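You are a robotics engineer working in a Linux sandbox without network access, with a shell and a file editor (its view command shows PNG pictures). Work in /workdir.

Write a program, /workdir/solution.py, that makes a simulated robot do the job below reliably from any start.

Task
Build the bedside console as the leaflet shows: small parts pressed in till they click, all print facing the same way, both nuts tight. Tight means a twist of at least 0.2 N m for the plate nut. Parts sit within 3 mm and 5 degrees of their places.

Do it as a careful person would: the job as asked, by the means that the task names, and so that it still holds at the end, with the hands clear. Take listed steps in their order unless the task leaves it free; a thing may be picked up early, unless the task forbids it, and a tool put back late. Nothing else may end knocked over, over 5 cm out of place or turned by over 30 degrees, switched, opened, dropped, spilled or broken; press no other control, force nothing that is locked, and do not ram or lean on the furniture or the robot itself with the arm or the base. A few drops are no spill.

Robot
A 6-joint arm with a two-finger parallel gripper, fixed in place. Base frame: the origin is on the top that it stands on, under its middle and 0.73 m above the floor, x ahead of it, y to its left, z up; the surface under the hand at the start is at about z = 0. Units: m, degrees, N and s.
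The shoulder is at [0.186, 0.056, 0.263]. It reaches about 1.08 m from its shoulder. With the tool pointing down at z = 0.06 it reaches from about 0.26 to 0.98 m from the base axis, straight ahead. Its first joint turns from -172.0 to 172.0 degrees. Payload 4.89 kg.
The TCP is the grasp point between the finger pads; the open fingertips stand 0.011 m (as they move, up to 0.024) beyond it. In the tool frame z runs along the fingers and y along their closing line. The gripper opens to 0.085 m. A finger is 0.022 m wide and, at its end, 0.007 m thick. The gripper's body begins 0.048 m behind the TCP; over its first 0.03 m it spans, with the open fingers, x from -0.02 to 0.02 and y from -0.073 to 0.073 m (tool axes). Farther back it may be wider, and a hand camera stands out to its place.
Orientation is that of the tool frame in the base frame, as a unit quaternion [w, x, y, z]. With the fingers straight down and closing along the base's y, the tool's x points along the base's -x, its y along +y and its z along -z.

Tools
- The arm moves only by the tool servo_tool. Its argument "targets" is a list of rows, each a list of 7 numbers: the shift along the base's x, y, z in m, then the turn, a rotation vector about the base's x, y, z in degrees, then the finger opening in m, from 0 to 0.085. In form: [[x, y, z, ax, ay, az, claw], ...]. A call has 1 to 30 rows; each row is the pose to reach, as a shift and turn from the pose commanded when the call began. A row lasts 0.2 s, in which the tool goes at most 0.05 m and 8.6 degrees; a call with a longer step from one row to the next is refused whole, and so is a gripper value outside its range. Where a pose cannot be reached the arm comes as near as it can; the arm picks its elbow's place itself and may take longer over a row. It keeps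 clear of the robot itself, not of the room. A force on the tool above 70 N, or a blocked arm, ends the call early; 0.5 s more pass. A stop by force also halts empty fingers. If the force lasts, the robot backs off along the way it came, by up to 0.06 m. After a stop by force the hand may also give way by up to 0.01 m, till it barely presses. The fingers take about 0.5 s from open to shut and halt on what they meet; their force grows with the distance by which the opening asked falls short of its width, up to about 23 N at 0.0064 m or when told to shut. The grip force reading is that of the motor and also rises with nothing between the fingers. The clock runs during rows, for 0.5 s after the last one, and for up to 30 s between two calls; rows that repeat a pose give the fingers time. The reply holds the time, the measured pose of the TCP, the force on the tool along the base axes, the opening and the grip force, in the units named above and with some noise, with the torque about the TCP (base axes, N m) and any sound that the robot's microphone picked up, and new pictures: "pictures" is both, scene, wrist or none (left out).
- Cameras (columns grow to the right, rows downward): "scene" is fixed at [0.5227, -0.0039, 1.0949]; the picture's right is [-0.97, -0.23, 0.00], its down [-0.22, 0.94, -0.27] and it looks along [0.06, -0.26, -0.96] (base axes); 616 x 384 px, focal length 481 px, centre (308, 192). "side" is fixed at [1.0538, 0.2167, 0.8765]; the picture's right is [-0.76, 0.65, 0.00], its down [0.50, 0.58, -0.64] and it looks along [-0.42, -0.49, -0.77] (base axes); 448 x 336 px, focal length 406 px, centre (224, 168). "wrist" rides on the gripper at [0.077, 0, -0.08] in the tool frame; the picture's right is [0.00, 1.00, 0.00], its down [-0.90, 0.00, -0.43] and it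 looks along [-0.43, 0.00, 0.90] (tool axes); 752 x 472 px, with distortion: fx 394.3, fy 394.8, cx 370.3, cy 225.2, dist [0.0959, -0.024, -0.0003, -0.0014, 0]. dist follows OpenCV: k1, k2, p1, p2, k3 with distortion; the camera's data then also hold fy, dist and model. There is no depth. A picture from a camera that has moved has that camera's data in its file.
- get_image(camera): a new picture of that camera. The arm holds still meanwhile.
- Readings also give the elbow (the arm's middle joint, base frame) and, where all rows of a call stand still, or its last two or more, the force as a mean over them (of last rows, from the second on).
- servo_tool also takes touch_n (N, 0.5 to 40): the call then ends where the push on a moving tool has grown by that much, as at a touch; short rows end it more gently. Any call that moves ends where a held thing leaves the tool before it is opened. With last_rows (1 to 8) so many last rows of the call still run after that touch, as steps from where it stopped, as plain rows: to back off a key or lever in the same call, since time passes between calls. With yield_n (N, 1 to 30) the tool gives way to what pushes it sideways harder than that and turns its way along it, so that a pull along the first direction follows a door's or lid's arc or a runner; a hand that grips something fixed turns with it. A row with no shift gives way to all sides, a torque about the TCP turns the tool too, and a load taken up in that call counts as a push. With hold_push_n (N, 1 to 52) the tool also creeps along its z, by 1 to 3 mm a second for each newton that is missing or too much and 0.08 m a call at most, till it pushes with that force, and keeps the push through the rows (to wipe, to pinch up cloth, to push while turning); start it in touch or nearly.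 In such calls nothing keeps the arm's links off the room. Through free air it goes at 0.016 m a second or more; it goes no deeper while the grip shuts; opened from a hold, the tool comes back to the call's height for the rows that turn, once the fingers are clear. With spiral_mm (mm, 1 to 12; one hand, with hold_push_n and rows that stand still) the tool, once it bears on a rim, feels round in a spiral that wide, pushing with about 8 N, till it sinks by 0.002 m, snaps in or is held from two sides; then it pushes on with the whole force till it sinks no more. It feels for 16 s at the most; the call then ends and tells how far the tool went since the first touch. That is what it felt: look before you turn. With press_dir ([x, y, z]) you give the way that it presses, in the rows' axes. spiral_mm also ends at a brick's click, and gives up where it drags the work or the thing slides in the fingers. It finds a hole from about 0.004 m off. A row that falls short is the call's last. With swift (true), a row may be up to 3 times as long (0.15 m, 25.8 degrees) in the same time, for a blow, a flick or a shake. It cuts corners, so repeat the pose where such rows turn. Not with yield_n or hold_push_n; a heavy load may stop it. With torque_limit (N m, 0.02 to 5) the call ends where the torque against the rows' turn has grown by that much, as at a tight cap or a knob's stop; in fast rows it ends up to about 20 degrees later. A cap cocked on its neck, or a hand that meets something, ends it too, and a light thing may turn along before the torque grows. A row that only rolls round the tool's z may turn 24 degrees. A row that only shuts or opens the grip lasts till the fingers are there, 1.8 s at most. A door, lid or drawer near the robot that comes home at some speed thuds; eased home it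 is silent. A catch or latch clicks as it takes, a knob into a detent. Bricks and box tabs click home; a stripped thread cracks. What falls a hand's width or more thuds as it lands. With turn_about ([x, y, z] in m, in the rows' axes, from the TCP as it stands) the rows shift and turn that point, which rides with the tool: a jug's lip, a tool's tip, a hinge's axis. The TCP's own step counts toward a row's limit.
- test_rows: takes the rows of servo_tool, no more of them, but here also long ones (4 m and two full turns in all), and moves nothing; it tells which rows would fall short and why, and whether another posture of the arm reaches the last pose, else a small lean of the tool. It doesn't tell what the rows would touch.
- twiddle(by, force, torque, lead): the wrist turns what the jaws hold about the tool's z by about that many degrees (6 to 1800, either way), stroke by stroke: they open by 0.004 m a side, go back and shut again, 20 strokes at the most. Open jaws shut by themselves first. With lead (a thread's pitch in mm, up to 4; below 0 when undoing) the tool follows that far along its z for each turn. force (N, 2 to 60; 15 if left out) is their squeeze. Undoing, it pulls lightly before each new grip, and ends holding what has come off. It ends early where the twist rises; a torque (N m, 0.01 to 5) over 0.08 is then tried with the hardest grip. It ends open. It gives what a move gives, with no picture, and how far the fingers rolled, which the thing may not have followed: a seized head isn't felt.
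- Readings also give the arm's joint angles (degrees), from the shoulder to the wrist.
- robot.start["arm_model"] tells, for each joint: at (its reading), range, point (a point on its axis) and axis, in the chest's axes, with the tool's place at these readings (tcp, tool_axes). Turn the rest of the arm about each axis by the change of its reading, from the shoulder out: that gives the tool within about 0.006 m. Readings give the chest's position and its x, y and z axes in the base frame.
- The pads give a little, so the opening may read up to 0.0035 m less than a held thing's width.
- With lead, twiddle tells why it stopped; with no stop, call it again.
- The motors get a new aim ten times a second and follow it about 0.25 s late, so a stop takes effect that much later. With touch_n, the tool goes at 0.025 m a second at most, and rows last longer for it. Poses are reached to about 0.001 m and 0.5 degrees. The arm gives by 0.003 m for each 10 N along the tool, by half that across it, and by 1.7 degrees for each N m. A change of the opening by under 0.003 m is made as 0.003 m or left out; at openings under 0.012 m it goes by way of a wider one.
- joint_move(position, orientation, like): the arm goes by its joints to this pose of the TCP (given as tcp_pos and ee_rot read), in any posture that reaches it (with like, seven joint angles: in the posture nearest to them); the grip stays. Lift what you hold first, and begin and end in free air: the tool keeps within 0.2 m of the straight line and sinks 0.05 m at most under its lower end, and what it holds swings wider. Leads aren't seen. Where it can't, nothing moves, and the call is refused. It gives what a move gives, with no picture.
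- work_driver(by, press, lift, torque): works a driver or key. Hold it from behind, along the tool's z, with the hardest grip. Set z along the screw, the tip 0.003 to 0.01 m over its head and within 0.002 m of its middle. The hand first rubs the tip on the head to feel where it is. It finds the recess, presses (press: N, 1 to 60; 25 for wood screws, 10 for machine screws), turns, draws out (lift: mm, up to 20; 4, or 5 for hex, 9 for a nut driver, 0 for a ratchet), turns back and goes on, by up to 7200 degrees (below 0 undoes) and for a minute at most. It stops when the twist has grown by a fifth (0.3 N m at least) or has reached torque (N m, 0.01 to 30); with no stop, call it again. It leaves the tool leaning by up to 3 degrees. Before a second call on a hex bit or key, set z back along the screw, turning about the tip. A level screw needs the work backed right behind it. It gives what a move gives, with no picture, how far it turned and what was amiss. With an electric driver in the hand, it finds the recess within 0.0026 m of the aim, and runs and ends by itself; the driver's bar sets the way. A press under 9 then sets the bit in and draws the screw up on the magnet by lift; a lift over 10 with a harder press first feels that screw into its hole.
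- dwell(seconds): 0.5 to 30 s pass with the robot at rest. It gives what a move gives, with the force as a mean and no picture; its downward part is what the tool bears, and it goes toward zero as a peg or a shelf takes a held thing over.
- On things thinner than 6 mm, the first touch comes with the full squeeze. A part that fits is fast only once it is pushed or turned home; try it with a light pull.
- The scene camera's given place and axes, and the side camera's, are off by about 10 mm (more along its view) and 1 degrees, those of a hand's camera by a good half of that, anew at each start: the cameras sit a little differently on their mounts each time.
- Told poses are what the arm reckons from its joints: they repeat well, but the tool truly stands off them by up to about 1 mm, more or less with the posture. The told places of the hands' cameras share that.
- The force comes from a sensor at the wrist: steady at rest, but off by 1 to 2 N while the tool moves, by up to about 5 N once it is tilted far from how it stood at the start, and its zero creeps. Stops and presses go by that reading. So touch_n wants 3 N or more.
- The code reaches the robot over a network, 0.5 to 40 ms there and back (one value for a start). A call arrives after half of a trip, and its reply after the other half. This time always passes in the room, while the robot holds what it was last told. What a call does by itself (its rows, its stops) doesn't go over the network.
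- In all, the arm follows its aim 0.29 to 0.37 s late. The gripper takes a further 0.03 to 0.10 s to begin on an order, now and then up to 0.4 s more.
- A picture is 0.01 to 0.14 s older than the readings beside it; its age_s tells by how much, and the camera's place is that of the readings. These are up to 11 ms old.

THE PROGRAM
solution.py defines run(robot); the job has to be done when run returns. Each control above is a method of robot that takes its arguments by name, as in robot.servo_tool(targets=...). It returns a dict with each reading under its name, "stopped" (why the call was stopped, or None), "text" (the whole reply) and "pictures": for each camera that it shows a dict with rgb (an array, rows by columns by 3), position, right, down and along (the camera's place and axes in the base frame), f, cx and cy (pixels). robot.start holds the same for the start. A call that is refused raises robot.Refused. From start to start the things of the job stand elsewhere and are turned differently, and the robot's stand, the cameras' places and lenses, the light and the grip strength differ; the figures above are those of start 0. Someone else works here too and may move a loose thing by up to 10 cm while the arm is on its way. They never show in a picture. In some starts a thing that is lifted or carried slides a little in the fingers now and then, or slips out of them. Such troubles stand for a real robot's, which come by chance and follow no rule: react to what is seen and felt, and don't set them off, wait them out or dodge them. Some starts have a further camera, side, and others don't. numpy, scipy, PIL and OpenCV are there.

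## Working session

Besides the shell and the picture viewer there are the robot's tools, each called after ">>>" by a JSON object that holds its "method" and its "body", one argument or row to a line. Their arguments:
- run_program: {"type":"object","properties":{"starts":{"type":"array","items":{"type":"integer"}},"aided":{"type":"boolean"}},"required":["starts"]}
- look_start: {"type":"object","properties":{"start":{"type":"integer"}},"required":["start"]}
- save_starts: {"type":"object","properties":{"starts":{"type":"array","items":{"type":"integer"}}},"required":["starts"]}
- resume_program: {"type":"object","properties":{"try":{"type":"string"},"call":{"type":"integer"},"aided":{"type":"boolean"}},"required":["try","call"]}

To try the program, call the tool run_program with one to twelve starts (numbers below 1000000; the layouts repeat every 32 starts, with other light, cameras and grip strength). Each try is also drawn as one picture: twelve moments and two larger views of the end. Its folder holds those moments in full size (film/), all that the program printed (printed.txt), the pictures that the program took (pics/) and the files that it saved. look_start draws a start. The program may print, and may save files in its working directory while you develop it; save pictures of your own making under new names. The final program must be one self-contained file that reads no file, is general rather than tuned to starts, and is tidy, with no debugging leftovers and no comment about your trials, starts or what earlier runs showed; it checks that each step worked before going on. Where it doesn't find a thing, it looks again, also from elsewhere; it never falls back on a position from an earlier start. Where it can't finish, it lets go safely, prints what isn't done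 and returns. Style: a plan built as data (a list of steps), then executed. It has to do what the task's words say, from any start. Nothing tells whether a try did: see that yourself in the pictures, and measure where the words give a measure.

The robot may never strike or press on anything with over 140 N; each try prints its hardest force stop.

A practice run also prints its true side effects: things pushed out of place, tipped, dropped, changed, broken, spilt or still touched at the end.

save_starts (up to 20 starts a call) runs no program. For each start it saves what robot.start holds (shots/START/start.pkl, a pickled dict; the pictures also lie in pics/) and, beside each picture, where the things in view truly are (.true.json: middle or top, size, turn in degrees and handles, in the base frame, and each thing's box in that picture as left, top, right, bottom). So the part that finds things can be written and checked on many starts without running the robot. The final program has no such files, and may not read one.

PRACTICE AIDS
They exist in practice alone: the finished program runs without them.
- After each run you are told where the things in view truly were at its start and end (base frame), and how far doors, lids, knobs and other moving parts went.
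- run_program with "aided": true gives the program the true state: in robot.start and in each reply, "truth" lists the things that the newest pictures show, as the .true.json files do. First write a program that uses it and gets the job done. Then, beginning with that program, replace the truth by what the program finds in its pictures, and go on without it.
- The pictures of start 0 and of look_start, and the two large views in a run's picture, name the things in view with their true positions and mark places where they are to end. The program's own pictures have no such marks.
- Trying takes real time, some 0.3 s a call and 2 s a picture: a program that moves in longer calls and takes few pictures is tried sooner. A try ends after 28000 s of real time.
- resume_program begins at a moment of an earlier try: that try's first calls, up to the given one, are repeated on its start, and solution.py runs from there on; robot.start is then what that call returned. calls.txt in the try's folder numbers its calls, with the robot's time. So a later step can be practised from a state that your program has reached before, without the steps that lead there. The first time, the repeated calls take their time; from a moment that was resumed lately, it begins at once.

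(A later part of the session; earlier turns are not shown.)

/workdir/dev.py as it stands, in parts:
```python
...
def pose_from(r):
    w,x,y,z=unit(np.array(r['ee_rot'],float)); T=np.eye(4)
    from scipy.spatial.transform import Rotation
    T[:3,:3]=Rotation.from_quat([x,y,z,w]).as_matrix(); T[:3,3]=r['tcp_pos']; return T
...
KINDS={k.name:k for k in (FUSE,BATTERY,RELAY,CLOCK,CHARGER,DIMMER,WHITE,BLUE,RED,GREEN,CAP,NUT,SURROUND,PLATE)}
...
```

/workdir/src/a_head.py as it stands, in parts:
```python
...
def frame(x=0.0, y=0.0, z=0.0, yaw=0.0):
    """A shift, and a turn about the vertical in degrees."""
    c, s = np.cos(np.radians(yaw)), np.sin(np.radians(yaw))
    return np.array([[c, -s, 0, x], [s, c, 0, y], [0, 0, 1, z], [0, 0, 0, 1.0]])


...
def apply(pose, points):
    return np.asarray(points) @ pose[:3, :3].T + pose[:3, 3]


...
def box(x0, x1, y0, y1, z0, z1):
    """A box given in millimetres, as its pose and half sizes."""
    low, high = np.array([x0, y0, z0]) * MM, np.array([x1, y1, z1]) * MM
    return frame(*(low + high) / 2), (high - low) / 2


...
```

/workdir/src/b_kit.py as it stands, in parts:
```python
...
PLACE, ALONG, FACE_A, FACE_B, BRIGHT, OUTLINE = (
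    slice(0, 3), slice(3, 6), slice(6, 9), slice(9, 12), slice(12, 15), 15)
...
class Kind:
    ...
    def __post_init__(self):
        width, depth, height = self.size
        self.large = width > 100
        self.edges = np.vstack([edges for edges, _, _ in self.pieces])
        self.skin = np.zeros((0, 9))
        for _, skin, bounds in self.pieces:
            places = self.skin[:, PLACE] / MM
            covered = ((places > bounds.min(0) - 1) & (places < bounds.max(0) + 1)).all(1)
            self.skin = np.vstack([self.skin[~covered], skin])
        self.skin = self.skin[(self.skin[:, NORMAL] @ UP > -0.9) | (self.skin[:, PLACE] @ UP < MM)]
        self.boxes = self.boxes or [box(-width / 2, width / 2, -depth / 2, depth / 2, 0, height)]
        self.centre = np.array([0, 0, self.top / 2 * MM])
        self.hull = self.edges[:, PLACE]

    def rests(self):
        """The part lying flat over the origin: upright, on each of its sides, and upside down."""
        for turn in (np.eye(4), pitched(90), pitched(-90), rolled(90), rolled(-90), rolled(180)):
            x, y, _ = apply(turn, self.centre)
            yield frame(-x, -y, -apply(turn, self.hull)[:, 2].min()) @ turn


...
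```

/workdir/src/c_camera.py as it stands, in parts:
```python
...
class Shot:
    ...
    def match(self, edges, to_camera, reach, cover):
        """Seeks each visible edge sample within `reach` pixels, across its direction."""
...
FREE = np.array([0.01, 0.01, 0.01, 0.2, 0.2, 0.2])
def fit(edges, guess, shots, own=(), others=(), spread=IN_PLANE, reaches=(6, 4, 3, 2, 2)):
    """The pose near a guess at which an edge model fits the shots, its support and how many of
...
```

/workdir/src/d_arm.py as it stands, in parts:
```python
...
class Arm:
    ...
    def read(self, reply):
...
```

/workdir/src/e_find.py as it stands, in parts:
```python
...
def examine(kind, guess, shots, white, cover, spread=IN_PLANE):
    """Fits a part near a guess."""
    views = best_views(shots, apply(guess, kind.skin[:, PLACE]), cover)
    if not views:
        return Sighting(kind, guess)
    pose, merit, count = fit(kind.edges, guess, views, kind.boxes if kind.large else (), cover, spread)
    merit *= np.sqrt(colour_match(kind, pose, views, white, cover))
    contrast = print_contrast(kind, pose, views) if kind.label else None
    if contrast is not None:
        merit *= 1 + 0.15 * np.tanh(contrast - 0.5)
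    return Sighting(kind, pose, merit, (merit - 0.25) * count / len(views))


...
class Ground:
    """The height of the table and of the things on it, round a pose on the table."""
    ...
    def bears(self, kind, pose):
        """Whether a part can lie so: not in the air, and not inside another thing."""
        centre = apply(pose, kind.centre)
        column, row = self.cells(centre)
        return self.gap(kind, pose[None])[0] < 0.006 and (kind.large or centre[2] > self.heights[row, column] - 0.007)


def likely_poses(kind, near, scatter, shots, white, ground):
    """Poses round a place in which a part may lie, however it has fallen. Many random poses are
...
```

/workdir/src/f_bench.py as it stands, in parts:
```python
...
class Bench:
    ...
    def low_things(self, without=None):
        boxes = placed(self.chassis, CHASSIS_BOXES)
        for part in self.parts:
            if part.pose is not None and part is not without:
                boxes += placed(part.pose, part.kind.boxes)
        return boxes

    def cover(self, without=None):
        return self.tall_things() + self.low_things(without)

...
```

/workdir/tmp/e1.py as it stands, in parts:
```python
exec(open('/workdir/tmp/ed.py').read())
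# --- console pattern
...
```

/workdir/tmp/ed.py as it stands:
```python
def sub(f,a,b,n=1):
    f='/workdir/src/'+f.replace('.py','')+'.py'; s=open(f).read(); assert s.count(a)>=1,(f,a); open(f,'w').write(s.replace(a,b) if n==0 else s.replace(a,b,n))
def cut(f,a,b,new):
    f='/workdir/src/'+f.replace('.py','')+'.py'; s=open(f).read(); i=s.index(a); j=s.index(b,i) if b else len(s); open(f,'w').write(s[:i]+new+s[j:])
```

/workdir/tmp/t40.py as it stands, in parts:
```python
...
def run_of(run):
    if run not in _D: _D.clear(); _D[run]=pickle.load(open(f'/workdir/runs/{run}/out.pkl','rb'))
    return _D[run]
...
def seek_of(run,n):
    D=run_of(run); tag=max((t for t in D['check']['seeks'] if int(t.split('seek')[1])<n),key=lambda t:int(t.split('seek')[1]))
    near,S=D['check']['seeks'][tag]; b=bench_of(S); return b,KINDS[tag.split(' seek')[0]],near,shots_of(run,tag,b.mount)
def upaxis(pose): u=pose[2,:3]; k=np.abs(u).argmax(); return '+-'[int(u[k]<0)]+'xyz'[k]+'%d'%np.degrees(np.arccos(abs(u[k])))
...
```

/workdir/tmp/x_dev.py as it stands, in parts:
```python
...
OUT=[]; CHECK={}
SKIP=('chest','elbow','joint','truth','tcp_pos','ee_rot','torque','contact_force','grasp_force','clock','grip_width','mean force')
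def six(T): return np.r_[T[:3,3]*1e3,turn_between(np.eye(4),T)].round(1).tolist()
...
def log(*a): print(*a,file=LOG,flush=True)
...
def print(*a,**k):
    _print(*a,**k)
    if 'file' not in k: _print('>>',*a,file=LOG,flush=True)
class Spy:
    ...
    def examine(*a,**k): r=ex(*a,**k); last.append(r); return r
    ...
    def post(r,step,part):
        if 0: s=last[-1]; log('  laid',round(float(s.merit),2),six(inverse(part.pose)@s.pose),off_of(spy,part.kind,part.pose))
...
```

```bash
cd /workdir && grep "#" runs/028_start22/log.txt | cut -c1-250; sed -n '1490,1512p' runs/028_start22/calls.txt | tr '\n' ';'; grep -n "def fit" -A42 src/c_camera.py | head -80; grep -n "def match" -A40 src/c_camera.py
```

```text
   #1473 [3] t 2738.3 z 0.068 F [0.5, 0.2, 0.0] Tz 0.02 w 0.0363 stopped in row 5: touch
   #1504 [] t 2771.1 z 0.0888 F [0.9, -0.1, -0.1] Tz 0.0 w 0.0 stops so far: 1, the hardest at 70 N | stopped in row 2: the force on the tool passed its limit at 70 N (the readings are from after the stop)
   #1505 [] t 2772.1 z 0.0888 F [0.9, 0.5, -1.0] Tz 0.0 w 0.0 stops so far: 1, the hardest at 70 N
   #1506 [] t 2773.2 z 0.0888 F [0.6, 0.5, -0.8] Tz 0.0 w 0.0 stops so far: 1, the hardest at 70 N
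   #1507 [] t 2774.2 z 0.0888 F [0.5, 0.3, -0.8] Tz -0.01 w 0.0 stops so far: 1, the hardest at 70 N
   #1508 [] t 2775.2 z 0.0888 F [0.5, 0.1, -0.7] Tz -0.01 w 0.0 stops so far: 1, the hardest at 70 N
   #1509 [] t 2776.3 z 0.0888 F [0.3, -1.0, -1.4] Tz -0.01 w 0.0 stops so far: 1, the hardest at 70 N
   #1510 [] t 2777.3 z 0.0887 F [0.5, 0.1, -1.5] Tz 0.01 w 0.0359 stops so far: 1, the hardest at 70 N
   #1511 [] t 2778.1 z 0.0813 F [1.0, 0.6, -0.4] Tz 0.02 w 0.0359 stops so far: 1, the hardest at 70 N
   #1512 [] t 2780.6 z 0.0811 F [1.0, 0.3, -0.6] Tz 0.01 w 0.0359 stops so far: 1, the hardest at 70 N
   #1513 [] t 2781.4 z 0.0769 F [1.3, 0.6, -0.2] Tz 0.0 w 0.0359 stops so far: 1, the hardest at 70 N
   #1514 [] t 2782.4 z 0.0769 F [1.3, 0.7, -0.3] Tz 0.0 w 0.0359 stops so far: 1, the hardest at 70 N
   #1515 [] t 2783.5 z 0.077 F [0.9, 0.2, -0.6] Tz -0.01 w 0.0359 stops so far: 1, the hardest at 70 N
   #1516 [] t 2784.5 z 0.077 F [1.4, 0.7, -0.7] Tz -0.01 w 0.0359 stops so far: 1, the hardest at 70 N
   #1517 [] t 2785.6 z 0.0778 F [1.2, 0.1, -0.8] Tz 0.0 w 0.0359 stops so far: 1, the hardest at 70 N
   #1518 [] t 2786.6 z 0.0777 F [1.1, 0.0, -1.3] Tz -0.01 w 0.0359 stops so far: 1, the hardest at 70 N
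   #1519 [] t 2787.6 z 0.0778 F [-0.5, 0.6, 0.2] Tz -0.06 w 0.0265 stops so far: 1, the hardest at 70 N
   #1520 [] t 2788.7 z 0.0777 F [-2.7, -0.2, -0.6] Tz 0.17 w 0.0261 stops so far: 1, the hardest at 70 N
   #1521 [] t 2789.7 z 0.0777 F [-3.6, 1.3, -0.1] Tz 0.27 w 0.0265 stops so far: 1, the hardest at 70 N
   #1522 [] t 2790.7 z 0.0777 F [-3.3, -1.3, -0.4] Tz 0.24 w 0.0269 stops so far: 1, the hardest at 70 N
   #1523 [] t 2791.8 z 0.0776 F [-3.1, -1.3, -1.3] Tz 0.15 w 0.0269 stops so far: 1, the hardest at 70 N
   #1524 [] t 2792.8 z 0.0775 F [-2.6, 0.5, -0.1] Tz 0.11 w 0.0269 stops so far: 1, the hardest at 70 N
   #1525 [] t 2793.8 z 0.0774 F [-2.2, 0.2, -0.7] Tz 0.09 w 0.0265 stops so far: 1, the hardest at 70 N
   #1526 [] t 2795.0 z 0.0774 F [-2.6, 1.1, -0.3] Tz 0.13 w 0.0261 stops so far: 1, the hardest at 70 N
   #1527 [] t 2796.0 z 0.077 F [-2.8, 1.4, 0.1] Tz 0.32 w 0.0265 stops so far: 1, the hardest at 70 N
   #1528 [] t 2797.1 z 0.0769 F [-3.1, 1.2, -0.3] Tz 0.24 w 0.0269 stops so far: 1, the hardest at 70 N
   #1529 [] t 2798.1 z 0.0768 F [-3.0, 2.6, 1.1] Tz 0.17 w 0.0269 stops so far: 1, the hardest at 70 N
   #1530 [] t 2799.1 z 0.0768 F [-1.6, 3.2, -0.6] Tz 0.13 w 0.0269 stops so far: 1, the hardest at 70 N
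   #1531 [] t 2800.2 z 0.0768 F [-3.8, 3.3, -0.1] Tz 0.07 w 0.0265 stops so far: 1, the hardest at 70 N
   #1532 [] t 2801.6 z 0.0767 F [0.5, 0.2, -1.0] Tz -0.02 w 0.0355 stops so far: 1, the hardest at 70 N
   #1533 [] t 2802.5 z 0.0822 F [0.8, 0.7, -1.3] Tz -0.03 w 0.0355 stops so far: 1, the hardest at 70 N
   #1534 [] t 2804.9 z 0.082 F [0.9, -0.3, -1.0] Tz 0.0 w 0.0355 stops so far: 1, the hardest at 70 N
   #1535 [] t 2805.7 z 0.0765 F [0.9, 0.6, -0.2] Tz 0.0 w 0.0355 stops so far: 1, the hardest at 70 N
   #1536 [] t 2806.8 z 0.0764 F [0.6, 0.7, 0.0] Tz 0.0 w 0.0355 stops so far: 1, the hardest at 70 N
   #1537 [] t 2807.8 z 0.0765 F [-0.6, 1.2, -0.2] Tz -0.04 w 0.0265 stops so far: 1, the hardest at 70 N
   #1538 [] t 2808.8 z 0.0763 F [-3.8, -2.6, -0.5] Tz 0.08 w 0.0261 stops so far: 1, the hardest at 70 N
   #1539 [] t 2809.9 z 0.0763 F [-3.4, 0.7, 0.0] Tz 0.3 w 0.0265 stops so far: 1, the hardest at 70 N
   #1540 [] t 2810.9 z 0.0762 F [-4.1, -1.9, -0.7] Tz 0.21 w 0.0269 stops so far: 1, the hardest at 70 N
   #1541 [] t 2812.0 z 0.0763 F [-3.8, -0.8, -0.5] Tz 0.19 w 0.0269 stops so far: 1, the hardest at 70 N
   #1542 [] t 2813.0 z 0.0763 F [-3.2, 0.6, -0.4] Tz 0.15 w 0.0269 stops so far: 1, the hardest at 70 N
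   #1543 [] t 2814.0 z 0.0762 F [-3.1, 0.6, 0.9] Tz 0.1 w 0.0269 stops so far: 1, the hardest at 70 N
   #1544 [] t 2815.1 z 0.0762 F [-2.4, 1.1, -0.9] Tz 0.11 w 0.0261 stops so far: 1, the hardest at 70 N
   #1545 [] t 2816.1 z 0.0761 F [-2.6, 0.8, 0.0] Tz 0.28 w 0.0265 stops so far: 1, the hardest at 70 N
   #1546 [] t 2817.1 z 0.076 F [-3.0, 2.6, 0.6] Tz 0.25 w 0.0269 stops so far: 1, the hardest at 70 N
   #1547 [] t 2818.2 z 0.0757 F [-3.3, 2.8, 0.5] Tz 0.19 w 0.0269 stops so far: 1, the hardest at 70 N
   #1548 [] t 2819.2 z 0.0756 F [-3.9, 3.3, 0.1] Tz 0.12 w 0.0269 stops so far: 1, the hardest at 70 N
   #1549 [] t 2820.2 z 0.0756 F [-3.0, 2.5, -0.3] Tz 0.09 w 0.0269 stops so far: 1, the hardest at 70 N
   #1550 [] t 2821.7 z 0.0755 F [0.8, -0.5, -1.2] Tz -0.02 w 0.0359 stops so far: 1, the hardest at 70 N
   #1551 [] t 2822.5 z 0.0821 F [0.4, 0.0, -1.6] Tz -0.04 w 0.0359 stops so far: 1, the hardest at 70 N
   #1552 [] t 2825.2 z 0.0818 F [0.3, 1.1, -1.5] Tz -0.01 w 0.0359 stops so far: 1, the hardest at 70 N
   #1553 [] t 2826.0 z 0.0787 F [0.3, 0.4, -1.0] Tz -0.01 w 0.0359 stops so far: 1, the hardest at 70 N
   #1554 [] t 2827.1 z 0.0776 F [0.8, -0.2, -0.9] Tz 0.0 w 0.0359 stops so far: 1, the hardest at 70 N
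   #1555 [] t 2828.1 z 0.0782 F [0.7, 0.3, -1.3] Tz -0.01 w 0.0359 stops so far: 1, the hardest at 70 N
   #1556 [] t 2829.1 z 0.0782 F [0.8, -0.2, -1.6] Tz 0.0 w 0.0359 stops so far: 1, the hardest at 70 N
   #1557 [] t 2830.2 z 0.0784 F [0.6, 0.1, -0.8] Tz -0.02 w 0.0359 stops so far: 1, the hardest at 70 N
   #1558 [] t 2831.2 z 0.0782 F [0.6, 0.1, -0.8] Tz -0.01 w 0.0359 stops so far: 1, the hardest at 70 N
   #1559 [] t 2832.2 z 0.0783 F [1.4, -0.6, -1.1] Tz 0.04 w 0.0269 stops so far: 1, the hardest at 70 N
   #1560 [] t 2833.3 z 0.0783 F [0.3, 0.7, -0.4] Tz 0.11 w 0.0269 stops so far: 1, the hardest at 70 N
   #1561 [] t 2834.3 z 0.0783 F [0.5, 0.0, -0.6] Tz 0.02 w 0.0265 stops so far: 1, the hardest at 70 N
   #1562 [] t 2835.3 z 0.0783 F [-2.2, -0.4, -1.0] Tz 0.22 w 0.0261 stops so far: 1, the hardest at 70 N
   #1563 [] t 2836.4 z 0.0782 F [-2.5, 0.0, -0.4] Tz 0.27 w 0.0265 stops so far: 1, the hardest at 70 N
   #1564 [] t 2837.4 z 0.0782 F [-3.2, -0.7, -0.8] Tz 0.22 w 0.0269 stops so far: 1, the hardest at 70 N
   #1565 [] t 2838.4 z 0.0781 F [-2.8, 0.6, 0.0] Tz 0.18 w 0.0269 stops so far: 1, the hardest at 70 N
   #1566 [] t 2839.5 z 0.0783 F [-2.8, 0.2, 0.2] Tz 0.11 w 0.0269 stops so far: 1, the hardest at 70 N
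   #1567 [] t 2840.5 z 0.0782 F [-1.8, 0.3, 0.0] Tz 0.01 w 0.0265 stops so far: 1, the hardest at 70 N
   #1568 [] t 2841.6 z 0.0781 F [-2.9, 0.5, 0.1] Tz 0.19 w 0.0261 stops so far: 1, the hardest at 70 N
   #1569 [] t 2842.6 z 0.0781 F [-2.4, 2.1, -1.1] Tz 0.28 w 0.0265 stops so far: 1, the hardest at 70 N
   #1570 [] t 2843.6 z 0.0781 F [-2.4, 2.2, -0.7] Tz 0.23 w 0.0269 stops so far: 1, the hardest at 70 N
   #1571 [] t 2844.7 z 0.0781 F [-4.6, 2.8, -0.6] Tz 0.08 w 0.0269 stops so far: 1, the hardest at 70 N
   #1572 [] t 2846.1 z 0.078 F [1.4, -0.3, -0.9] Tz -0.02 w 0.0359 stops so far: 1, the hardest at 70 N
   #1573 [] t 2847.0 z 0.0822 F [0.5, 0.4, -1.4] Tz -0.02 w 0.0359 stops so far: 1, the hardest at 70 N
   #1574 [] t 2849.4 z 0.0817 F [0.5, 0.5, -0.9] Tz 0.0 w 0.0359 stops so far: 1, the hardest at 70 N
   #1575 [] t 2850.2 z 0.0767 F [0.4, 0.4, -0.1] Tz -0.01 w 0.0359 stops so far: 1, the hardest at 70 N
   #1576 [] t 2851.3 z 0.0755 F [0.7, 0.0, -0.8] Tz -0.01 w 0.0359 stops so far: 1, the hardest at 70 N
   #1577 [] t 2852.3 z 0.0767 F [1.0, 0.3, -0.5] Tz 0.0 w 0.0359 stops so far: 1, the hardest at 70 N
   #1578 [] t 2853.3 z 0.0758 F [0.9, 0.5, -1.0] Tz 0.0 w 0.0359 stops so far: 1, the hardest at 70 N
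   #1579 [] t 2854.4 z 0.0765 F [0.7, -0.3, -0.7] Tz 0.0 w 0.0359 stops so far: 1, the hardest at 70 N
   #1580 [] t 2855.4 z 0.0765 F [0.8, 0.0, -0.8] Tz -0.01 w 0.0359 stops so far: 1, the hardest at 70 N
   #1581 [] t 2856.4 z 0.0766 F [-1.7, 1.9, 0.2] Tz -0.01 w 0.0269 stops so far: 1, the hardest at 70 N
   #1582 [] t 2857.5 z 0.0766 F [0.1, -0.2, -0.6] Tz 0.11 w 0.0269 stops so far: 1, the hardest at 70 N
   #1583 [] t 2858.5 z 0.0766 F [1.1, 0.0, -1.0] Tz 0.03 w 0.0265 stops so far: 1, the hardest at 70 N
   #1584 [] t 2859.6 z 0.0765 F [-0.2, 0.2, -0.8] Tz 0.17 w 0.0261 stops so far: 1, the hardest at 70 N
   #1585 [] t 2860.6 z 0.0765 F [-4.2, 0.0, -0.8] Tz 0.33 w 0.0265 stops so far: 1, the hardest at 70 N
   #1586 [] t 2861.6 z 0.0764 F [-2.9, 1.0, -0.8] Tz 0.22 w 0.0269 stops so far: 1, the hardest at 70 N
   #1587 [] t 2862.8 z 0.0763 F [-4.3, -0.7, -1.1] Tz 0.17 w 0.0269 stops so far: 1, the hardest at 70 N
   #1588 [] t 2863.8 z 0.076 F [-2.8, -0.5, -1.2] Tz 0.11 w 0.0269 stops so far: 1, the hardest at 70 N
   #1589 [] t 2864.8 z 0.0759 F [-3.5, 1.8, 0.1] Tz 0.07 w 0.0265 stops so far: 1, the hardest at 70 N
   #1590 [] t 2865.9 z 0.0759 F [-4.4, 0.9, 0.1] Tz 0.14 w 0.0261 stops so far: 1, the hardest at 70 N
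   #1591 [] t 2866.9 z 0.0762 F [-3.3, 0.9, 0.3] Tz 0.31 w 0.0265 stops so far: 1, the hardest at 70 N
   #1592 [] t 2868.0 z 0.0761 F [-2.9, 1.6, -0.4] Tz 0.22 w 0.0269 stops so far: 1, the hardest at 70 N
   #1593 [] t 2869.0 z 0.0761 F [-3.8, 1.7, -0.5] Tz 0.14 w 0.0269 stops so far: 1, the hardest at 70 N
   #1594 [] t 2870.4 z 0.076 F [0.3, 0.5, -0.9] Tz -0.02 w 0.0363 stops so far: 1, the hardest at 70 N
   #1595 [] t 2872.1 z 0.1062 F [1.1, 0.8, -1.3] Tz -0.03 w 0.0363 stops so far: 1, the hardest at 70 N
   #1596 [] t 2873.1 z 0.146 F [1.0, 0.0, -1.1] Tz -0.03 w 0.0363 stops so far: 1, the hardest at 70 N
   #1597 [] t 2874.0 z 0.146 F [1.0, 0.2, -1.2] Tz -0.03 w 0.0363 stops so far: 1, the hardest at 70 N
   #1599 [] t 2876.6 z 0.1199 F [0.7, 0.1, -1.5] Tz -0.01 w 0.0359 stops so far: 1, the hardest at 70 N
   #1600 [] t 2877.4 z 0.1199 F [0.4, 0.1, -1.9] Tz -0.02 w 0.0359 stops so far: 1, the hardest at 70 N
   #1601 [] t 2878.9 z 0.0808 F [1.1, 0.1, -0.3] Tz 0.02 w 0.0359 stops so far: 1, the hardest at 70 N
   #1602 [] t 2880.9 z 0.0808 F [1.2, 0.7, -0.8] Tz 0.0 w 0.0363 stops so far: 1, the hardest at 70 N
   #1603 [3] t 2882.6 z 0.0679 F [0.2, 0.4, 0.1] Tz -0.01 w 0.0359 stops so far: 1, the hardest at 70 N | stopped in row 5: touch
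   #1604 [] t 2883.4 z 0.0679 F [0.6, 0.2, -0.1] Tz 0.0 w 0.0359 stops so far: 1, the hardest at 70 N
   #1605 [] t 2884.4 z 0.0817 F [0.8, 0.0, -1.1] Tz -0.04 w 0.0363 stops so far: 1, the hardest at 70 N
   #1606 [] t 2885.3 z 0.0817 F [0.6, 0.1, -1.3] Tz -0.04 w 0.0363 stops so far: 1, the hardest at 70 N
   #1607 [] t 2886.1 z 0.0779 F [0.5, 0.0, -1.2] Tz -0.03 w 0.0359 stops so far: 1, the hardest at 70 N
   #1608 [] t 2887.2 z 0.0779 F [0.6, 0.2, -0.9] Tz -0.02 w 0.0359 stops so far: 1, the hardest at 70 N
   #1609 [] t 2888.2 z 0.079 F [0.8, 0.0, -1.3] Tz -0.02 w 0.0359 stops so far: 1, the hardest at 70 N
   #1610 [] t 2889.2 z 0.0778 F [0.8, 0.2, -1.2] Tz -0.04 w 0.0359 stops so far: 1, the hardest at 70 N
   #1611 [] t 2890.3 z 0.0779 F [0.9, 0.3, -1.1] Tz -0.03 w 0.0359 stops so far: 1, the hardest at 70 N
   #1612 [] t 2891.3 z 0.0785 F [0.7, -0.4, -1.3] Tz -0.03 w 0.0363 stops so far: 1, the hardest at 70 N
   #1613 [] t 2892.3 z 0.0788 F [2.9, 0.1, -0.9] Tz -0.02 w 0.0269 stops so far: 1, the hardest at 70 N
   #1614 [] t 2893.4 z 0.0787 F [1.2, 0.1, -1.3] Tz 0.18 w 0.0269 stops so far: 1, the hardest at 70 N
   #1615 [] t 2894.4 z 0.0786 F [3.6, 0.4, -0.8] Tz 0.13 w 0.0269 stops so far: 1, the hardest at 70 N
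   #1616 [] t 2895.4 z 0.0787 F [4.6, 0.8, -1.2] Tz 0.07 w 0.0265 stops so far: 1, the hardest at 70 N
   #1617 [] t 2896.5 z 0.0787 F [4.4, 0.2, -0.6] Tz 0.13 w 0.0261 stops so far: 1, the hardest at 70 N
   #1618 [] t 2897.5 z 0.0786 F [4.5, 2.6, -0.8] Tz 0.25 w 0.0265 stops so far: 1, the hardest at 70 N
   #1619 [] t 2898.6 z 0.0786 F [5.4, -0.4, -0.8] Tz 0.3 w 0.0265 stops so far: 1, the hardest at 70 N
   #1620 [] t 2899.6 z 0.0787 F [4.8, -0.8, -1.0] Tz 0.19 w 0.0269 stops so far: 1, the hardest at 70 N
   #1621 [] t 2900.6 z 0.0785 F [1.2, -0.2, -0.3] Tz 0.14 w 0.0269 stops so far: 1, the hardest at 70 N
   #1622 [] t 2901.7 z 0.0784 F [0.5, 0.2, -0.8] Tz 0.12 w 0.0269 stops so far: 1, the hardest at 70 N
   #1623 [] t 2902.7 z 0.0785 F [0.8, -0.2, -0.4] Tz 0.06 w 0.0265 stops so far: 1, the hardest at 70 N
   #1624 [] t 2903.7 z 0.0785 F [0.7, 0.2, -1.1] Tz 0.11 w 0.0261 stops so far: 1, the hardest at 70 N
   #1625 [] t 2904.8 z 0.0784 F [0.8, 0.4, -0.9] Tz 0.29 w 0.0265 stops so far: 1, the hardest at 70 N
   #1626 [] t 2905.8 z 0.0786 F [0.8, 0.2, -0.2] Tz -0.01 w 0.0355 stops so far: 1, the hardest at 70 N
   #1627 [] t 2906.7 z 0.0816 F [1.3, 0.7, -1.0] Tz -0.02 w 0.0355 stops so far: 1, the hardest at 70 N
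   #1628 [] t 2909.1 z 0.0823 F [0.7, 0.1, -1.3] Tz -0.01 w 0.0355 stops so far: 1, the hardest at 70 N
   #1629 [] t 2909.9 z 0.0791 F [0.7, 0.0, -0.7] Tz 0.0 w 0.0355 stops so far: 1, the hardest at 70 N
   #1630 [] t 2910.9 z 0.079 F [0.5, 0.1, -0.2] Tz 0.0 w 0.0355 stops so far: 1, the hardest at 70 N
   #1631 [] t 2912.0 z 0.0792 F [2.1, 0.0, -0.3] Tz 0.06 w 0.0265 stops so far: 1, the hardest at 70 N
   #1632 [] t 2913.0 z 0.0791 F [1.4, -0.1, -0.6] Tz 0.24 w 0.0269 stops so far: 1, the hardest at 70 N
   #1633 [] t 2914.1 z 0.0791 F [4.8, -0.1, -0.5] Tz 0.17 w 0.0269 stops so far: 1, the hardest at 70 N
   #1634 [] t 2915.1 z 0.079 F [2.0, 2.2, -1.2] Tz 0.11 w 0.0269 stops so far: 1, the hardest at 70 N
   #1635 [] t 2916.3 z 0.0791 F [5.0, 0.5, -0.9] Tz 0.06 w 0.0269 stops so far: 1, the hardest at 70 N
   #1636 [] t 2917.4 z 0.0791 F [5.0, 0.1, -0.9] Tz 0.09 w 0.0261 stops so far: 1, the hardest at 70 N
   #1637 [] t 2918.4 z 0.0791 F [4.6, -0.2, -1.1] Tz 0.27 w 0.0265 stops so far: 1, the hardest at 70 N
   #1638 [] t 2919.6 z 0.0791 F [1.8, 0.4, -0.5] Tz 0.22 w 0.0269 stops so far: 1, the hardest at 70 N
   #1639 [] t 2920.6 z 0.0791 F [1.5, -0.4, -0.8] Tz 0.19 w 0.0269 stops so far: 1, the hardest at 70 N
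   #1640 [] t 2921.6 z 0.0791 F [0.7, -0.2, -1.1] Tz 0.13 w 0.0269 stops so far: 1, the hardest at 70 N
   #1641 [] t 2922.7 z 0.0791 F [1.1, 0.0, -1.0] Tz 0.08 w 0.0269 stops so far: 1, the hardest at 70 N
   #1642 [] t 2923.7 z 0.0791 F [0.9, 0.5, -0.9] Tz 0.09 w 0.0265 stops so far: 1, the hardest at 70 N
   #1643 [] t 2924.7 z 0.0791 F [0.9, -0.1, -0.9] Tz 0.28 w 0.0265 stops so far: 1, the hardest at 70 N
   #1644 [] t 2925.8 z 0.0791 F [1.2, -0.4, -1.0] Tz -0.01 w 0.0363 stops so far: 1, the hardest at 70 N
   #1645 [] t 2926.6 z 0.0819 F [0.7, -0.6, -1.3] Tz -0.03 w 0.0363 stops so far: 1, the hardest at 70 N
   #1646 [] t 2929.0 z 0.0819 F [0.5, 0.0, -1.1] Tz -0.02 w 0.0363 stops so far: 1, the hardest at 70 N
   #1647 [] t 2929.9 z 0.078 F [0.8, 0.2, -0.1] Tz -0.01 w 0.0363 stops so far: 1, the hardest at 70 N
   #1648 [] t 2930.9 z 0.0768 F [1.1, 0.0, -0.3] Tz 0.0 w 0.0363 stops so far: 1, the hardest at 70 N
   #1649 [] t 2931.9 z 0.0768 F [0.8, -0.1, -0.3] Tz -0.02 w 0.0363 stops so far: 1, the hardest at 70 N
   #1650 [] t 2933.0 z 0.0769 F [2.5, -0.6, -0.6] Tz 0.0 w 0.0265 stops so far: 1, the hardest at 70 N
   #1651 [] t 2934.0 z 0.0769 F [0.5, -0.2, -1.2] Tz 0.24 w 0.0269 stops so far: 1, the hardest at 70 N
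   #1652 [] t 2935.1 z 0.0769 F [0.8, 0.2, -0.5] Tz 0.21 w 0.0269 stops so far: 1, the hardest at 70 N
   #1653 [] t 2936.1 z 0.0769 F [0.1, 0.3, -0.5] Tz 0.15 w 0.0269 stops so far: 1, the hardest at 70 N
   #1654 [] t 2937.1 z 0.0769 F [1.0, -0.6, -0.6] Tz 0.07 w 0.0269 stops so far: 1, the hardest at 70 N
   #1655 [] t 2938.2 z 0.0769 F [0.2, -0.4, -0.5] Tz 0.0 w 0.0265 stops so far: 1, the hardest at 70 N
   #1656 [] t 2939.2 z 0.0769 F [0.9, 0.1, -0.6] Tz 0.26 w 0.0265 stops so far: 1, the hardest at 70 N
   #1657 [] t 2940.2 z 0.0769 F [1.5, 0.4, -0.4] Tz 0.26 w 0.0269 stops so far: 1, the hardest at 70 N
   #1658 [] t 2941.3 z 0.0769 F [3.8, -1.1, -0.3] Tz 0.19 w 0.0269 stops so far: 1, the hardest at 70 N
   #1659 [] t 2942.3 z 0.0769 F [4.5, -0.7, -0.8] Tz 0.15 w 0.0269 stops so far: 1, the hardest at 70 N
   #1660 [] t 2943.3 z 0.0769 F [1.5, -0.3, -0.5] Tz 0.08 w 0.0269 stops so far: 1, the hardest at 70 N
   #1661 [] t 2944.4 z 0.077 F [1.1, -0.1, -0.1] Tz 0.02 w 0.0265 stops so far: 1, the hardest at 70 N
   #1662 [] t 2945.4 z 0.077 F [0.6, -0.5, -1.4] Tz 0.18 w 0.0261 stops so far: 1, the hardest at 70 N
   #1663 [] t 2946.5 z 0.077 F [0.6, -0.9, -1.3] Tz -0.02 w 0.0363 stops so far: 1, the hardest at 70 N
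   #1664 [] t 2947.3 z 0.0817 F [0.3, 0.1, -1.7] Tz -0.04 w 0.0363 stops so far: 1, the hardest at 70 N
   #1665 [] t 2949.7 z 0.0817 F [0.7, 0.0, -1.2] Tz -0.03 w 0.0363 stops so far: 1, the hardest at 70 N
   #1666 [] t 2950.6 z 0.0763 F [1.5, -0.5, -1.0] Tz -0.01 w 0.0363 stops so far: 1, the hardest at 70 N
   #1667 [] t 2951.6 z 0.0762 F [1.6, -0.5, -0.8] Tz -0.03 w 0.0363 stops so far: 1, the hardest at 70 N
   #1668 [] t 2952.7 z 0.0763 F [4.0, -0.1, -1.0] Tz 0.01 w 0.0265 stops so far: 1, the hardest at 70 N
   #1669 [] t 2953.7 z 0.0763 F [1.4, -0.3, -0.8] Tz 0.25 w 0.0269 stops so far: 1, the hardest at 70 N
   #1670 [] t 2954.7 z 0.0763 F [0.8, 0.2, -0.3] Tz 0.2 w 0.0269 stops so far: 1, the hardest at 70 N
   #1671 [] t 2955.8 z 0.0763 F [1.0, -0.3, -0.8] Tz 0.14 w 0.0269 stops so far: 1, the hardest at 70 N
   #1672 [] t 2956.8 z 0.0763 F [0.6, 0.0, -0.1] Tz 0.11 w 0.0269 stops so far: 1, the hardest at 70 N
   #1673 [] t 2957.8 z 0.0763 F [0.8, 0.2, -0.7] Tz -0.02 w 0.0265 stops so far: 1, the hardest at 70 N
   #1674 [] t 2958.9 z 0.0763 F [0.7, 0.5, -1.1] Tz 0.21 w 0.0261 stops so far: 1, the hardest at 70 N
   #1675 [] t 2959.9 z 0.0763 F [0.7, 0.0, -0.3] Tz 0.25 w 0.0265 stops so far: 1, the hardest at 70 N
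   #1676 [] t 2961.2 z 0.0763 F [1.1, 0.7, -0.6] Tz 0.13 w 0.0269 stops so far: 1, the hardest at 70 N
   #1677 [] t 2962.2 z 0.0763 F [1.1, -0.1, -1.1] Tz 0.14 w 0.0269 stops so far: 1, the hardest at 70 N
   #1678 [] t 2963.2 z 0.0763 F [4.0, -1.0, -0.7] Tz 0.07 w 0.0269 stops so far: 1, the hardest at 70 N
   #1679 [] t 2964.3 z 0.0763 F [1.1, 0.4, -0.8] Tz 0.0 w 0.0265 stops so far: 1, the hardest at 70 N
   #1680 [] t 2965.3 z 0.0763 F [1.3, 0.2, -0.9] Tz 0.2 w 0.0261 stops so far: 1, the hardest at 70 N
   #1681 [] t 2966.3 z 0.0763 F [1.3, -0.1, -0.7] Tz -0.01 w 0.0363 stops so far: 1, the hardest at 70 N
   #1682 [] t 2967.2 z 0.0816 F [1.2, -0.2, -0.7] Tz -0.03 w 0.0363 stops so far: 1, the hardest at 70 N
   #1683 [] t 2969.8 z 0.0817 F [1.3, 0.0, -1.1] Tz -0.03 w 0.0363 stops so far: 1, the hardest at 70 N
   #1684 [] t 2970.7 z 0.0786 F [0.4, -0.6, -0.8] Tz -0.02 w 0.0363 stops so far: 1, the hardest at 70 N
   #1685 [] t 2971.7 z 0.0786 F [0.5, -0.4, -0.9] Tz -0.02 w 0.0363 stops so far: 1, the hardest at 70 N
   #1686 [] t 2972.7 z 0.0776 F [0.6, -0.8, -0.7] Tz -0.01 w 0.0363 stops so far: 1, the hardest at 70 N
   #1687 [] t 2973.8 z 0.0774 F [1.1, 0.1, -0.4] Tz -0.02 w 0.0363 stops so far: 1, the hardest at 70 N
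   #1688 [] t 2974.8 z 0.0784 F [1.0, 0.5, -1.2] Tz -0.03 w 0.0363 stops so far: 1, the hardest at 70 N
   #1689 [] t 2975.8 z 0.0784 F [0.8, 0.5, -0.8] Tz -0.03 w 0.0363 stops so far: 1, the hardest at 70 N
   #1690 [] t 2976.9 z 0.0786 F [3.1, 1.1, -0.9] Tz -0.05 w 0.0265 stops so far: 1, the hardest at 70 N
   #1691 [] t 2977.9 z 0.0786 F [4.9, -0.3, -0.6] Tz 0.07 w 0.0261 stops so far: 1, the hardest at 70 N
   #1692 [] t 2978.9 z 0.0787 F [0.9, -0.1, -0.9] Tz 0.3 w 0.0265 stops so far: 1, the hardest at 70 N
   #1693 [] t 2980.0 z 0.0786 F [2.1, 2.0, -1.5] Tz 0.19 w 0.0269 stops so far: 1, the hardest at 70 N
   #1694 [] t 2981.0 z 0.0786 F [4.5, 2.3, -1.1] Tz 0.13 w 0.0269 stops so far: 1, the hardest at 70 N
   #1695 [] t 2982.1 z 0.0784 F [2.2, 2.0, -1.4] Tz 0.09 w 0.0269 stops so far: 1, the hardest at 70 N
   #1696 [] t 2983.1 z 0.0785 F [5.1, 0.4, -1.3] Tz 0.06 w 0.0269 stops so far: 1, the hardest at 70 N
   #1697 [] t 2984.1 z 0.0784 F [5.0, -0.3, -1.3] Tz 0.09 w 0.0261 stops so far: 1, the hardest at 70 N
   #1698 [] t 2985.2 z 0.0784 F [0.9, 0.0, -0.9] Tz 0.28 w 0.0265 stops so far: 1, the hardest at 70 N
   #1699 [] t 2986.2 z 0.0784 F [1.0, 0.3, -1.1] Tz 0.22 w 0.0269 stops so far: 1, the hardest at 70 N
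   #1700 [] t 2987.2 z 0.0784 F [0.8, 0.1, -1.6] Tz 0.14 w 0.0269 stops so far: 1, the hardest at 70 N
   #1701 [] t 2988.3 z 0.0784 F [1.1, -0.2, -1.3] Tz 0.13 w 0.0269 stops so far: 1, the hardest at 70 N
   #1702 [] t 2989.3 z 0.0784 F [1.4, 0.0, -0.7] Tz 0.06 w 0.0269 stops so far: 1, the hardest at 70 N
   #1703 [] t 2990.3 z 0.0784 F [1.0, -0.1, 0.1] Tz -0.04 w 0.0355 stops so far: 1, the hardest at 70 N
   #1704 [] t 2991.2 z 0.0825 F [0.8, -0.6, -1.1] Tz -0.04 w 0.0355 stops so far: 1, the hardest at 70 N
   #1705 [] t 2993.6 z 0.0824 F [0.4, 0.1, -1.0] Tz -0.02 w 0.0355 stops so far: 1, the hardest at 70 N
   #1706 [] t 2994.4 z 0.0765 F [0.2, -0.6, -0.5] Tz -0.04 w 0.0355 stops so far: 1, the hardest at 70 N
   #1707 [] t 2995.5 z 0.0765 F [0.4, -0.2, -0.4] Tz -0.04 w 0.0355 stops so far: 1, the hardest at 70 N
   #1708 [] t 2996.5 z 0.0766 F [0.5, 0.7, -0.8] Tz -0.02 w 0.0355 stops so far: 1, the hardest at 70 N
   #1709 [] t 2997.6 z 0.0754 F [1.2, 0.2, -0.3] Tz -0.05 w 0.0355 stops so far: 1, the hardest at 70 N
   #1710 [] t 2998.6 z 0.0765 F [0.9, 0.6, -0.9] Tz -0.03 w 0.0355 stops so far: 1, the hardest at 70 N
   #1711 [] t 2999.6 z 0.0764 F [0.9, -0.1, -0.9] Tz -0.02 w 0.0355 stops so far: 1, the hardest at 70 N
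   #1712 [] t 3000.7 z 0.0763 F [2.6, 0.6, 1.4] Tz -0.02 w 0.0269 stops so far: 1, the hardest at 70 N
   #1713 [] t 3001.7 z 0.0763 F [1.4, 0.4, -0.6] Tz 0.07 w 0.0265 stops so far: 1, the hardest at 70 N
   #1714 [] t 3002.7 z 0.0763 F [1.6, 3.2, -0.6] Tz 0.27 w 0.0265 stops so far: 1, the hardest at 70 N
   #1715 [] t 3003.8 z 0.0763 F [1.6, -0.1, -1.0] Tz 0.24 w 0.0269 stops so far: 1, the hardest at 70 N
   #1716 [] t 3004.8 z 0.0763 F [0.9, -0.1, -0.5] Tz 0.17 w 0.0269 stops so far: 1, the hardest at 70 N
   #1717 [] t 3005.8 z 0.0763 F [0.5, 0.6, -0.8] Tz 0.11 w 0.0269 stops so far: 1, the hardest at 70 N
   #1718 [] t 3006.9 z 0.0763 F [0.4, 0.3, -0.8] Tz 0.06 w 0.0269 stops so far: 1, the hardest at 70 N
   #1719 [] t 3007.9 z 0.0763 F [1.3, 0.1, -0.6] Tz 0.06 w 0.0265 stops so far: 1, the hardest at 70 N
   #1720 [] t 3009.1 z 0.0762 F [5.1, 0.1, -1.4] Tz 0.21 w 0.0265 stops so far: 1, the hardest at 70 N
   #1721 [] t 3010.1 z 0.0762 F [0.7, 0.0, -0.6] Tz 0.23 w 0.0269 stops so far: 1, the hardest at 70 N
   #1722 [] t 3011.1 z 0.0762 F [0.3, -0.1, -0.2] Tz 0.18 w 0.0269 stops so far: 1, the hardest at 70 N
   #1723 [] t 3012.2 z 0.0762 F [1.6, 0.2, -0.9] Tz 0.14 w 0.0269 stops so far: 1, the hardest at 70 N
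   #1724 [] t 3013.2 z 0.0762 F [1.5, 0.3, -0.6] Tz 0.07 w 0.0269 stops so far: 1, the hardest at 70 N
   #1725 [] t 3014.2 z 0.0762 F [0.9, 0.4, -0.4] Tz -0.03 w 0.0359 stops so far: 1, the hardest at 70 N
   #1726 [] t 3015.9 z 0.1061 F [1.5, -0.1, -1.6] Tz -0.03 w 0.0359 stops so far: 1, the hardest at 70 N
   #1727 [] t 3016.9 z 0.1461 F [0.6, 0.1, -1.3] Tz -0.06 w 0.0359 stops so far: 1, the hardest at 70 N
1490 2755.3 s servo_tool;1491 2756.4 s servo_tool;1492 2757.4 s servo_tool;1493 2758.5 s servo_tool;1494 2759.3 s servo_tool;1495 2761.7 s servo_tool;1496 2762.6 s servo_tool;1497 2763.6 s servo_tool;1498 2764.6 s servo_tool;1499 2765.7 s servo_tool;1500 2766.7 s servo_tool;1501 2767.8 s servo_tool;1502 2768.8 s servo_tool;1503 2769.8 s servo_tool;1504 2771.1 s servo_tool;1505 2772.1 s servo_tool;1506 2773.2 s servo_tool;1507 2774.2 s servo_tool;1508 2775.2 s servo_tool;1509 2776.3 s servo_tool;1510 2777.3 s servo_tool;1511 2778.1 s servo_tool;1512 2780.6 s servo_tool;162:def fit(edges, guess, shots, own=(), others=(), spread=IN_PLANE, reaches=(6, 4, 3, 2, 2)):
163-    """The pose near a guess at which an edge model fits the shots, its support and how many of
164-    its samples show. `own` boxes move with the model and `others` stand in the room;
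165-    both may hide edges."""
166-    def moved(values):
167-        return pivot @ twist(values) @ inverse(pivot) @ guess
168-
169-    def to_cameras(values):
170-        pose = moved(values)
171-        return [inverse(shot.pose) @ pose for shot in shots]
172-
173-    values, pivot = np.zeros(6), frame(*apply(guess, edges[:, PLACE].mean(0)))
174-    cover = list(own) + placed(inverse(guess), others)
175-    for reach in reaches:
176-        matches = [shot.match(edges, pose, reach, cover)
177-                   for shot, pose in zip(shots, to_cameras(values))]
178-        values = adjust(matches, to_cameras, values, spread, max(0.5, reach / 3))
179-    return (moved(values), *support(matches, to_cameras(values)))
180-
181-
182-# ---------------------------------------------------------------- finding the chassis
183-
184-def tints(rgb):
185-    """Colour features that change little with the light."""
186-    red, green, blue = np.moveaxis(np.log(np.asarray(rgb, np.float32) + 12), -1, 0)
187-    return np.stack([red - green, blue - green, 0.4 * (red + green + blue) / 3], axis=-1)
188-
189-
190-def chassis_pattern(pitch, fitted):
191-    """The chassis from above, with these kinds of part on these seats."""
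192-    image = np.full((161, 321, 3), (150, 155, 160), np.uint8)
193-    image[12:149, 10:311] = (80, 90, 108)
194-    for x, y, width, depth, colour in SOCKETS.values():
195-        for border, shade in ((3, 35), (-1, colour)):
196-            u, v = width // 2 + border, depth // 2 + border
197-            image[80 + y - v:81 + y + v, 160 + x - u:161 + x + u] = shade
198-    for kind, seat in sorted(fitted, key=lambda pair: pair[1][2, 3] + pair[0].top * MM):
199-        for pose, half in placed(seat, kind.boxes):
200-            corners = apply(pose, oblong(*2 * half[:2], 0))[:, :2] / MM + (160, 80)
201-            cv2.fillConvexPoly(image, corners.round().astype(np.int32), np.multiply(kind.colour, 150))
202-    step = int(round(pitch / MM))
203-    return tints(cv2.GaussianBlur(image, (0, 0), step / 2)[::step, ::step])
204-
85:    def match(self, edges, to_camera, reach, cover):
86-        """Seeks each visible edge sample within `reach` pixels, across its direction."""
87-        eye = inverse(to_camera)[:3, 3]
88-        sight = eye - edges[:, PLACE]
89-        a, b = ((edges[:, face] * sight).sum(1) > 0 for face in (FACE_A, FACE_B))
90-        edges = edges[np.where(edges[:, OUTLINE] > 0, a ^ b, a | b)]
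91-        edges = edges[self.shows(self.pixels(apply(to_camera, edges[:, PLACE])))]
92-        edges = edges[~hidden(edges[:, PLACE], eye, cover)]
93-        if not len(edges):
94-            return Matches(self, np.zeros((0, 3)), np.zeros((0, 2)), np.zeros((0, 2)), np.zeros(0))
95-        at, ahead, bright = (self.pixels(apply(to_camera, edges[:, PLACE] + MM * shift))
96-                             for shift in (0, edges[:, ALONG], edges[:, BRIGHT]))
97-        along = unit(ahead - at)
98-        across = along[:, ::-1] * [-1, 1]
99-        steps = np.arange(-reach - 1, reach + 1.01, 0.5)
100-        line = at[:, None] + steps[:, None] * across[:, None]
101-        profile = sum(np.sqrt(cv2.remap(self.rgb, (line + k * along[:, None]).astype(np.float32),
102-                                        None, cv2.INTER_CUBIC).astype(np.float32))
103-                      for k in (-2, -1, 0, 1, 2)) / 5
104-        change = profile[:, 2:] - profile[:, :-2]
105-        slope = np.linalg.norm(change, axis=2)
106-        slope *= change.sum(2) * ((bright - at) * across).sum(1)[:, None] >= 0
107-        left, middle, right = slope[:, :-2], slope[:, 1:-1], slope[:, 2:]
108-        steps = steps[2:-2]
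109-        merit = ((middle >= left) & (middle > right)) * middle / (middle + 1.0) * np.exp(
110-            -(steps / reach) ** 2)
111-        best = np.arange(len(edges)), merit.argmax(1)
112-        left, middle, right = left[best], middle[best], right[best]
113-        offset = steps[best[1]] + 0.25 * (left - right) / np.minimum(left - 2 * middle + right, -1e-6)
114-        strength = (merit[best] > 0) * middle ** 2 / (middle ** 2 + 0.3 ** 2)
115-        return Matches(self, edges[:, PLACE], at + np.clip(offset, -reach, reach)[:, None] * across,
116-                       across, strength)
117-
118-
119-@dataclass
120-class Matches:
121-    """Model points and the edges found for them in one shot."""
122-    shot: Shot
123-    points: np.ndarray
124-    found: np.ndarray
125-    across: np.ndarray
```

```bash
cd /workdir && python3 - <<'E'
exec(open('tmp/ed.py').read())
sub('b_kit',"""        self.hull = self.edges[:, PLACE]
""","""        self.hull = self.edges[:, PLACE]
        if self.large:
            self.core = self.boxes
        elif self.symmetry:
            self.core = [box(1 - width / 2, width / 2 - 1, 1 - depth / 2, depth / 2 - 1, 1, self.top - 1)]
        else:
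            self.core = post(0, 0, width / 2 - 2, 1, self.top - 2)
""")
sub('e_find',"fit(kind.edges, guess, views, kind.boxes if kind.large else (), cover, spread)","fit(kind.edges, guess, views, kind.core, cover, spread)")
s=open('tmp/x_dev.py').read()
s=s.replace("SKIP=('chest',","SKIP=('stops so far','chest',"); open('tmp/x_dev.py','w').write(s)
E
cat > tmp/t42.py <<'E'
__name__='x'
exec(open('/workdir/tmp/t40.py').read())
import re
for run in sys.argv[1:]:
  seen=None
  for l in open(f'runs/{run}/log.txt'):
    m=re.match(r"  seek #(\d+) (.*) True \[\((.*?), (.*?), (\d+)\)",l)
    if not m or int(m[5])<5 or KINDS[m[2]].large or m[2]==seen: continue
    seen=m[2] if 'white' not in m[2] or int(m[1])>1150 else None
    b,kind,near,shots=seek_of(run,int(m[1])); close=shots[3:] or shots; ground=Ground(frame(*near[:2,3],b.chassis[2,3]),b.low_things()); cover=b.cover()
    aim=np.mean([s.tool[:3,3]+s.tool[:3,2]*0.08 for s in close],axis=0) if hasattr(close[0],'tool') else None
    if aim is None:
        T=[pose_from(r) for r in run_of(run)['out'] if r['n']==close[-1].n][0]; aim=apply(T,[0,0,0.08])
    F=[examine(kind,g,close,b.white,cover,FREE) for g in likely_poses(kind,frame(*aim),0.012,close,b.white,ground)]; F=[s for s in F if ground.bears(kind,s.pose)]; F.sort(key=lambda s:-s.weight)
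    z=F[0].pose[:3,2]; other=next((s for s in F if s.pose[:3,2]@z<0.8),None)
    print(run[-2:],m[1],kind.name[:7],'was',m[3],m[5],'now',upaxis(F[0].pose),np.round(z,1),round(F[0].merit,2),round(F[0].weight),'| alt',other and (upaxis(other.pose),round(float(other.merit),2),round(other.weight)),flush=True)
E
(python3 tmp/t42.py 027_start2 027_start12 > tmp/o1.txt 2>&1 & python3 tmp/t42.py 027_start22 027_start27 > tmp/o2.txt 2>&1; wait); cat tmp/o1.txt tmp/o2.txt
```

```text
t2 118 fuse was 0.56 89 now +x1 [ 0.1 -1.   0. ] 0.6 24 | alt ('+z16', 0.43, 13)
t2 219 block b was 0.74 180 now -z0 [-0. -0. -1.] 0.74 61 | alt ('+z0', 0.7, 56)
t2 839 relay was 0.62 179 now -z0 [-0.  0. -1.] 0.67 43 | alt ('-x1', 0.37, 12)
t2 1139 white s was 0.58 91 now -x1 [-0.6 -0.8 -0. ] 0.62 52 | alt ('+x1', 0.54, 45)
t2 1432 blue sw was 0.58 90 now -x0 [ 0.4 -0.9  0. ] 0.62 53 | alt ('+x0', 0.48, 35)
t2 1825 red swi was 0.58 89 now +x0 [ 1.  -0.2  0. ] 0.63 51 | alt ('-x0', 0.45, 29)
t2 2083 green s was 0.56 89 now -x0 [ 0.7 -0.7  0. ] 0.59 50 | alt ('-x0', 0.46, 34)
12 372 clock m was 0.73 90 now -y0 [ 0.2 -1.  -0. ] 0.73 88 | alt ('+y0', 0.5, 49)
22 168 block b was 0.66 90 now +y0 [-0.2  1.  -0. ] 0.65 47 | alt ('+y0', 0.64, 46)
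22 259 relay was 0.53 90 now -x0 [0.8 0.6 0. ] 0.57 31 | alt ('+z1', 0.49, 18)
22 518 chargin was 0.7 90 now -x0 [-0.6 -0.8 -0. ] 0.7 46 | alt ('-x0', 0.45, 19)
22 629 white s was 0.56 90 now +x0 [0.5 0.9 0. ] 0.58 52 | alt ('-x1', 0.52, 39)
22 721 blue sw was 0.76 64 now -y31 [-0.7 -0.6  0.4] 0.79 81 | alt ('-y30', 0.62, 46)
22 810 red swi was 0.53 91 now +x27 [-1.  0. -0.] 0.54 46 | alt ('-x27', 0.54, 40)
22 896 green s was 0.51 89 now -x1 [0.9 0.4 0. ] 0.54 44 | alt ('+x0', 0.5, 41)
27 117 fuse was 0.61 88 now -y2 [ 0.9 -0.4  0. ] 0.66 26 | alt ('-z26', 0.42, 9)
27 214 block b was 0.68 90 now -y0 [ 0.2  1.  -0. ] 0.68 52 | alt ('-y0', 0.63, 46)
27 606 relay was 0.64 91 now -x0 [ 0.9  0.5 -0. ] 0.7 43 | alt ('+z9', 0.48, 19)
27 1034 chargin was 0.65 90 now +y0 [-0.2 -1.  -0. ] 0.64 47 | alt ('+y0', 0.55, 34)
27 1127 white s was 0.64 89 now +x1 [-0.6  0.8  0. ] 0.69 54 | alt ('+x0', 0.66, 50)
27 1162 white s was 0.59 9 now +z8 [ 0.1 -0.1  1. ] 0.59 53 | alt ('-z8', 0.72, 51)
27 1518 blue sw was 0.71 91 now +x0 [ 0.5 -0.8 -0. ] 0.74 75 | alt ('-x1', 0.56, 46)
27 1606 red swi was 0.59 90 now +x0 [ 0.9 -0.5 -0. ] 0.62 54 | alt ('-x0', 0.48, 37)
27 1695 green s was 0.61 90 now +y0 [ 0.9  0.4 -0. ] 0.65 57 | alt ('+y0', 0.54, 46)
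27 2033 plate n was 0.55 153 now -z26 [ 0.1 -0.4 -0.9] 0.69 20 | alt ('+z24', 0.44, 15)
```

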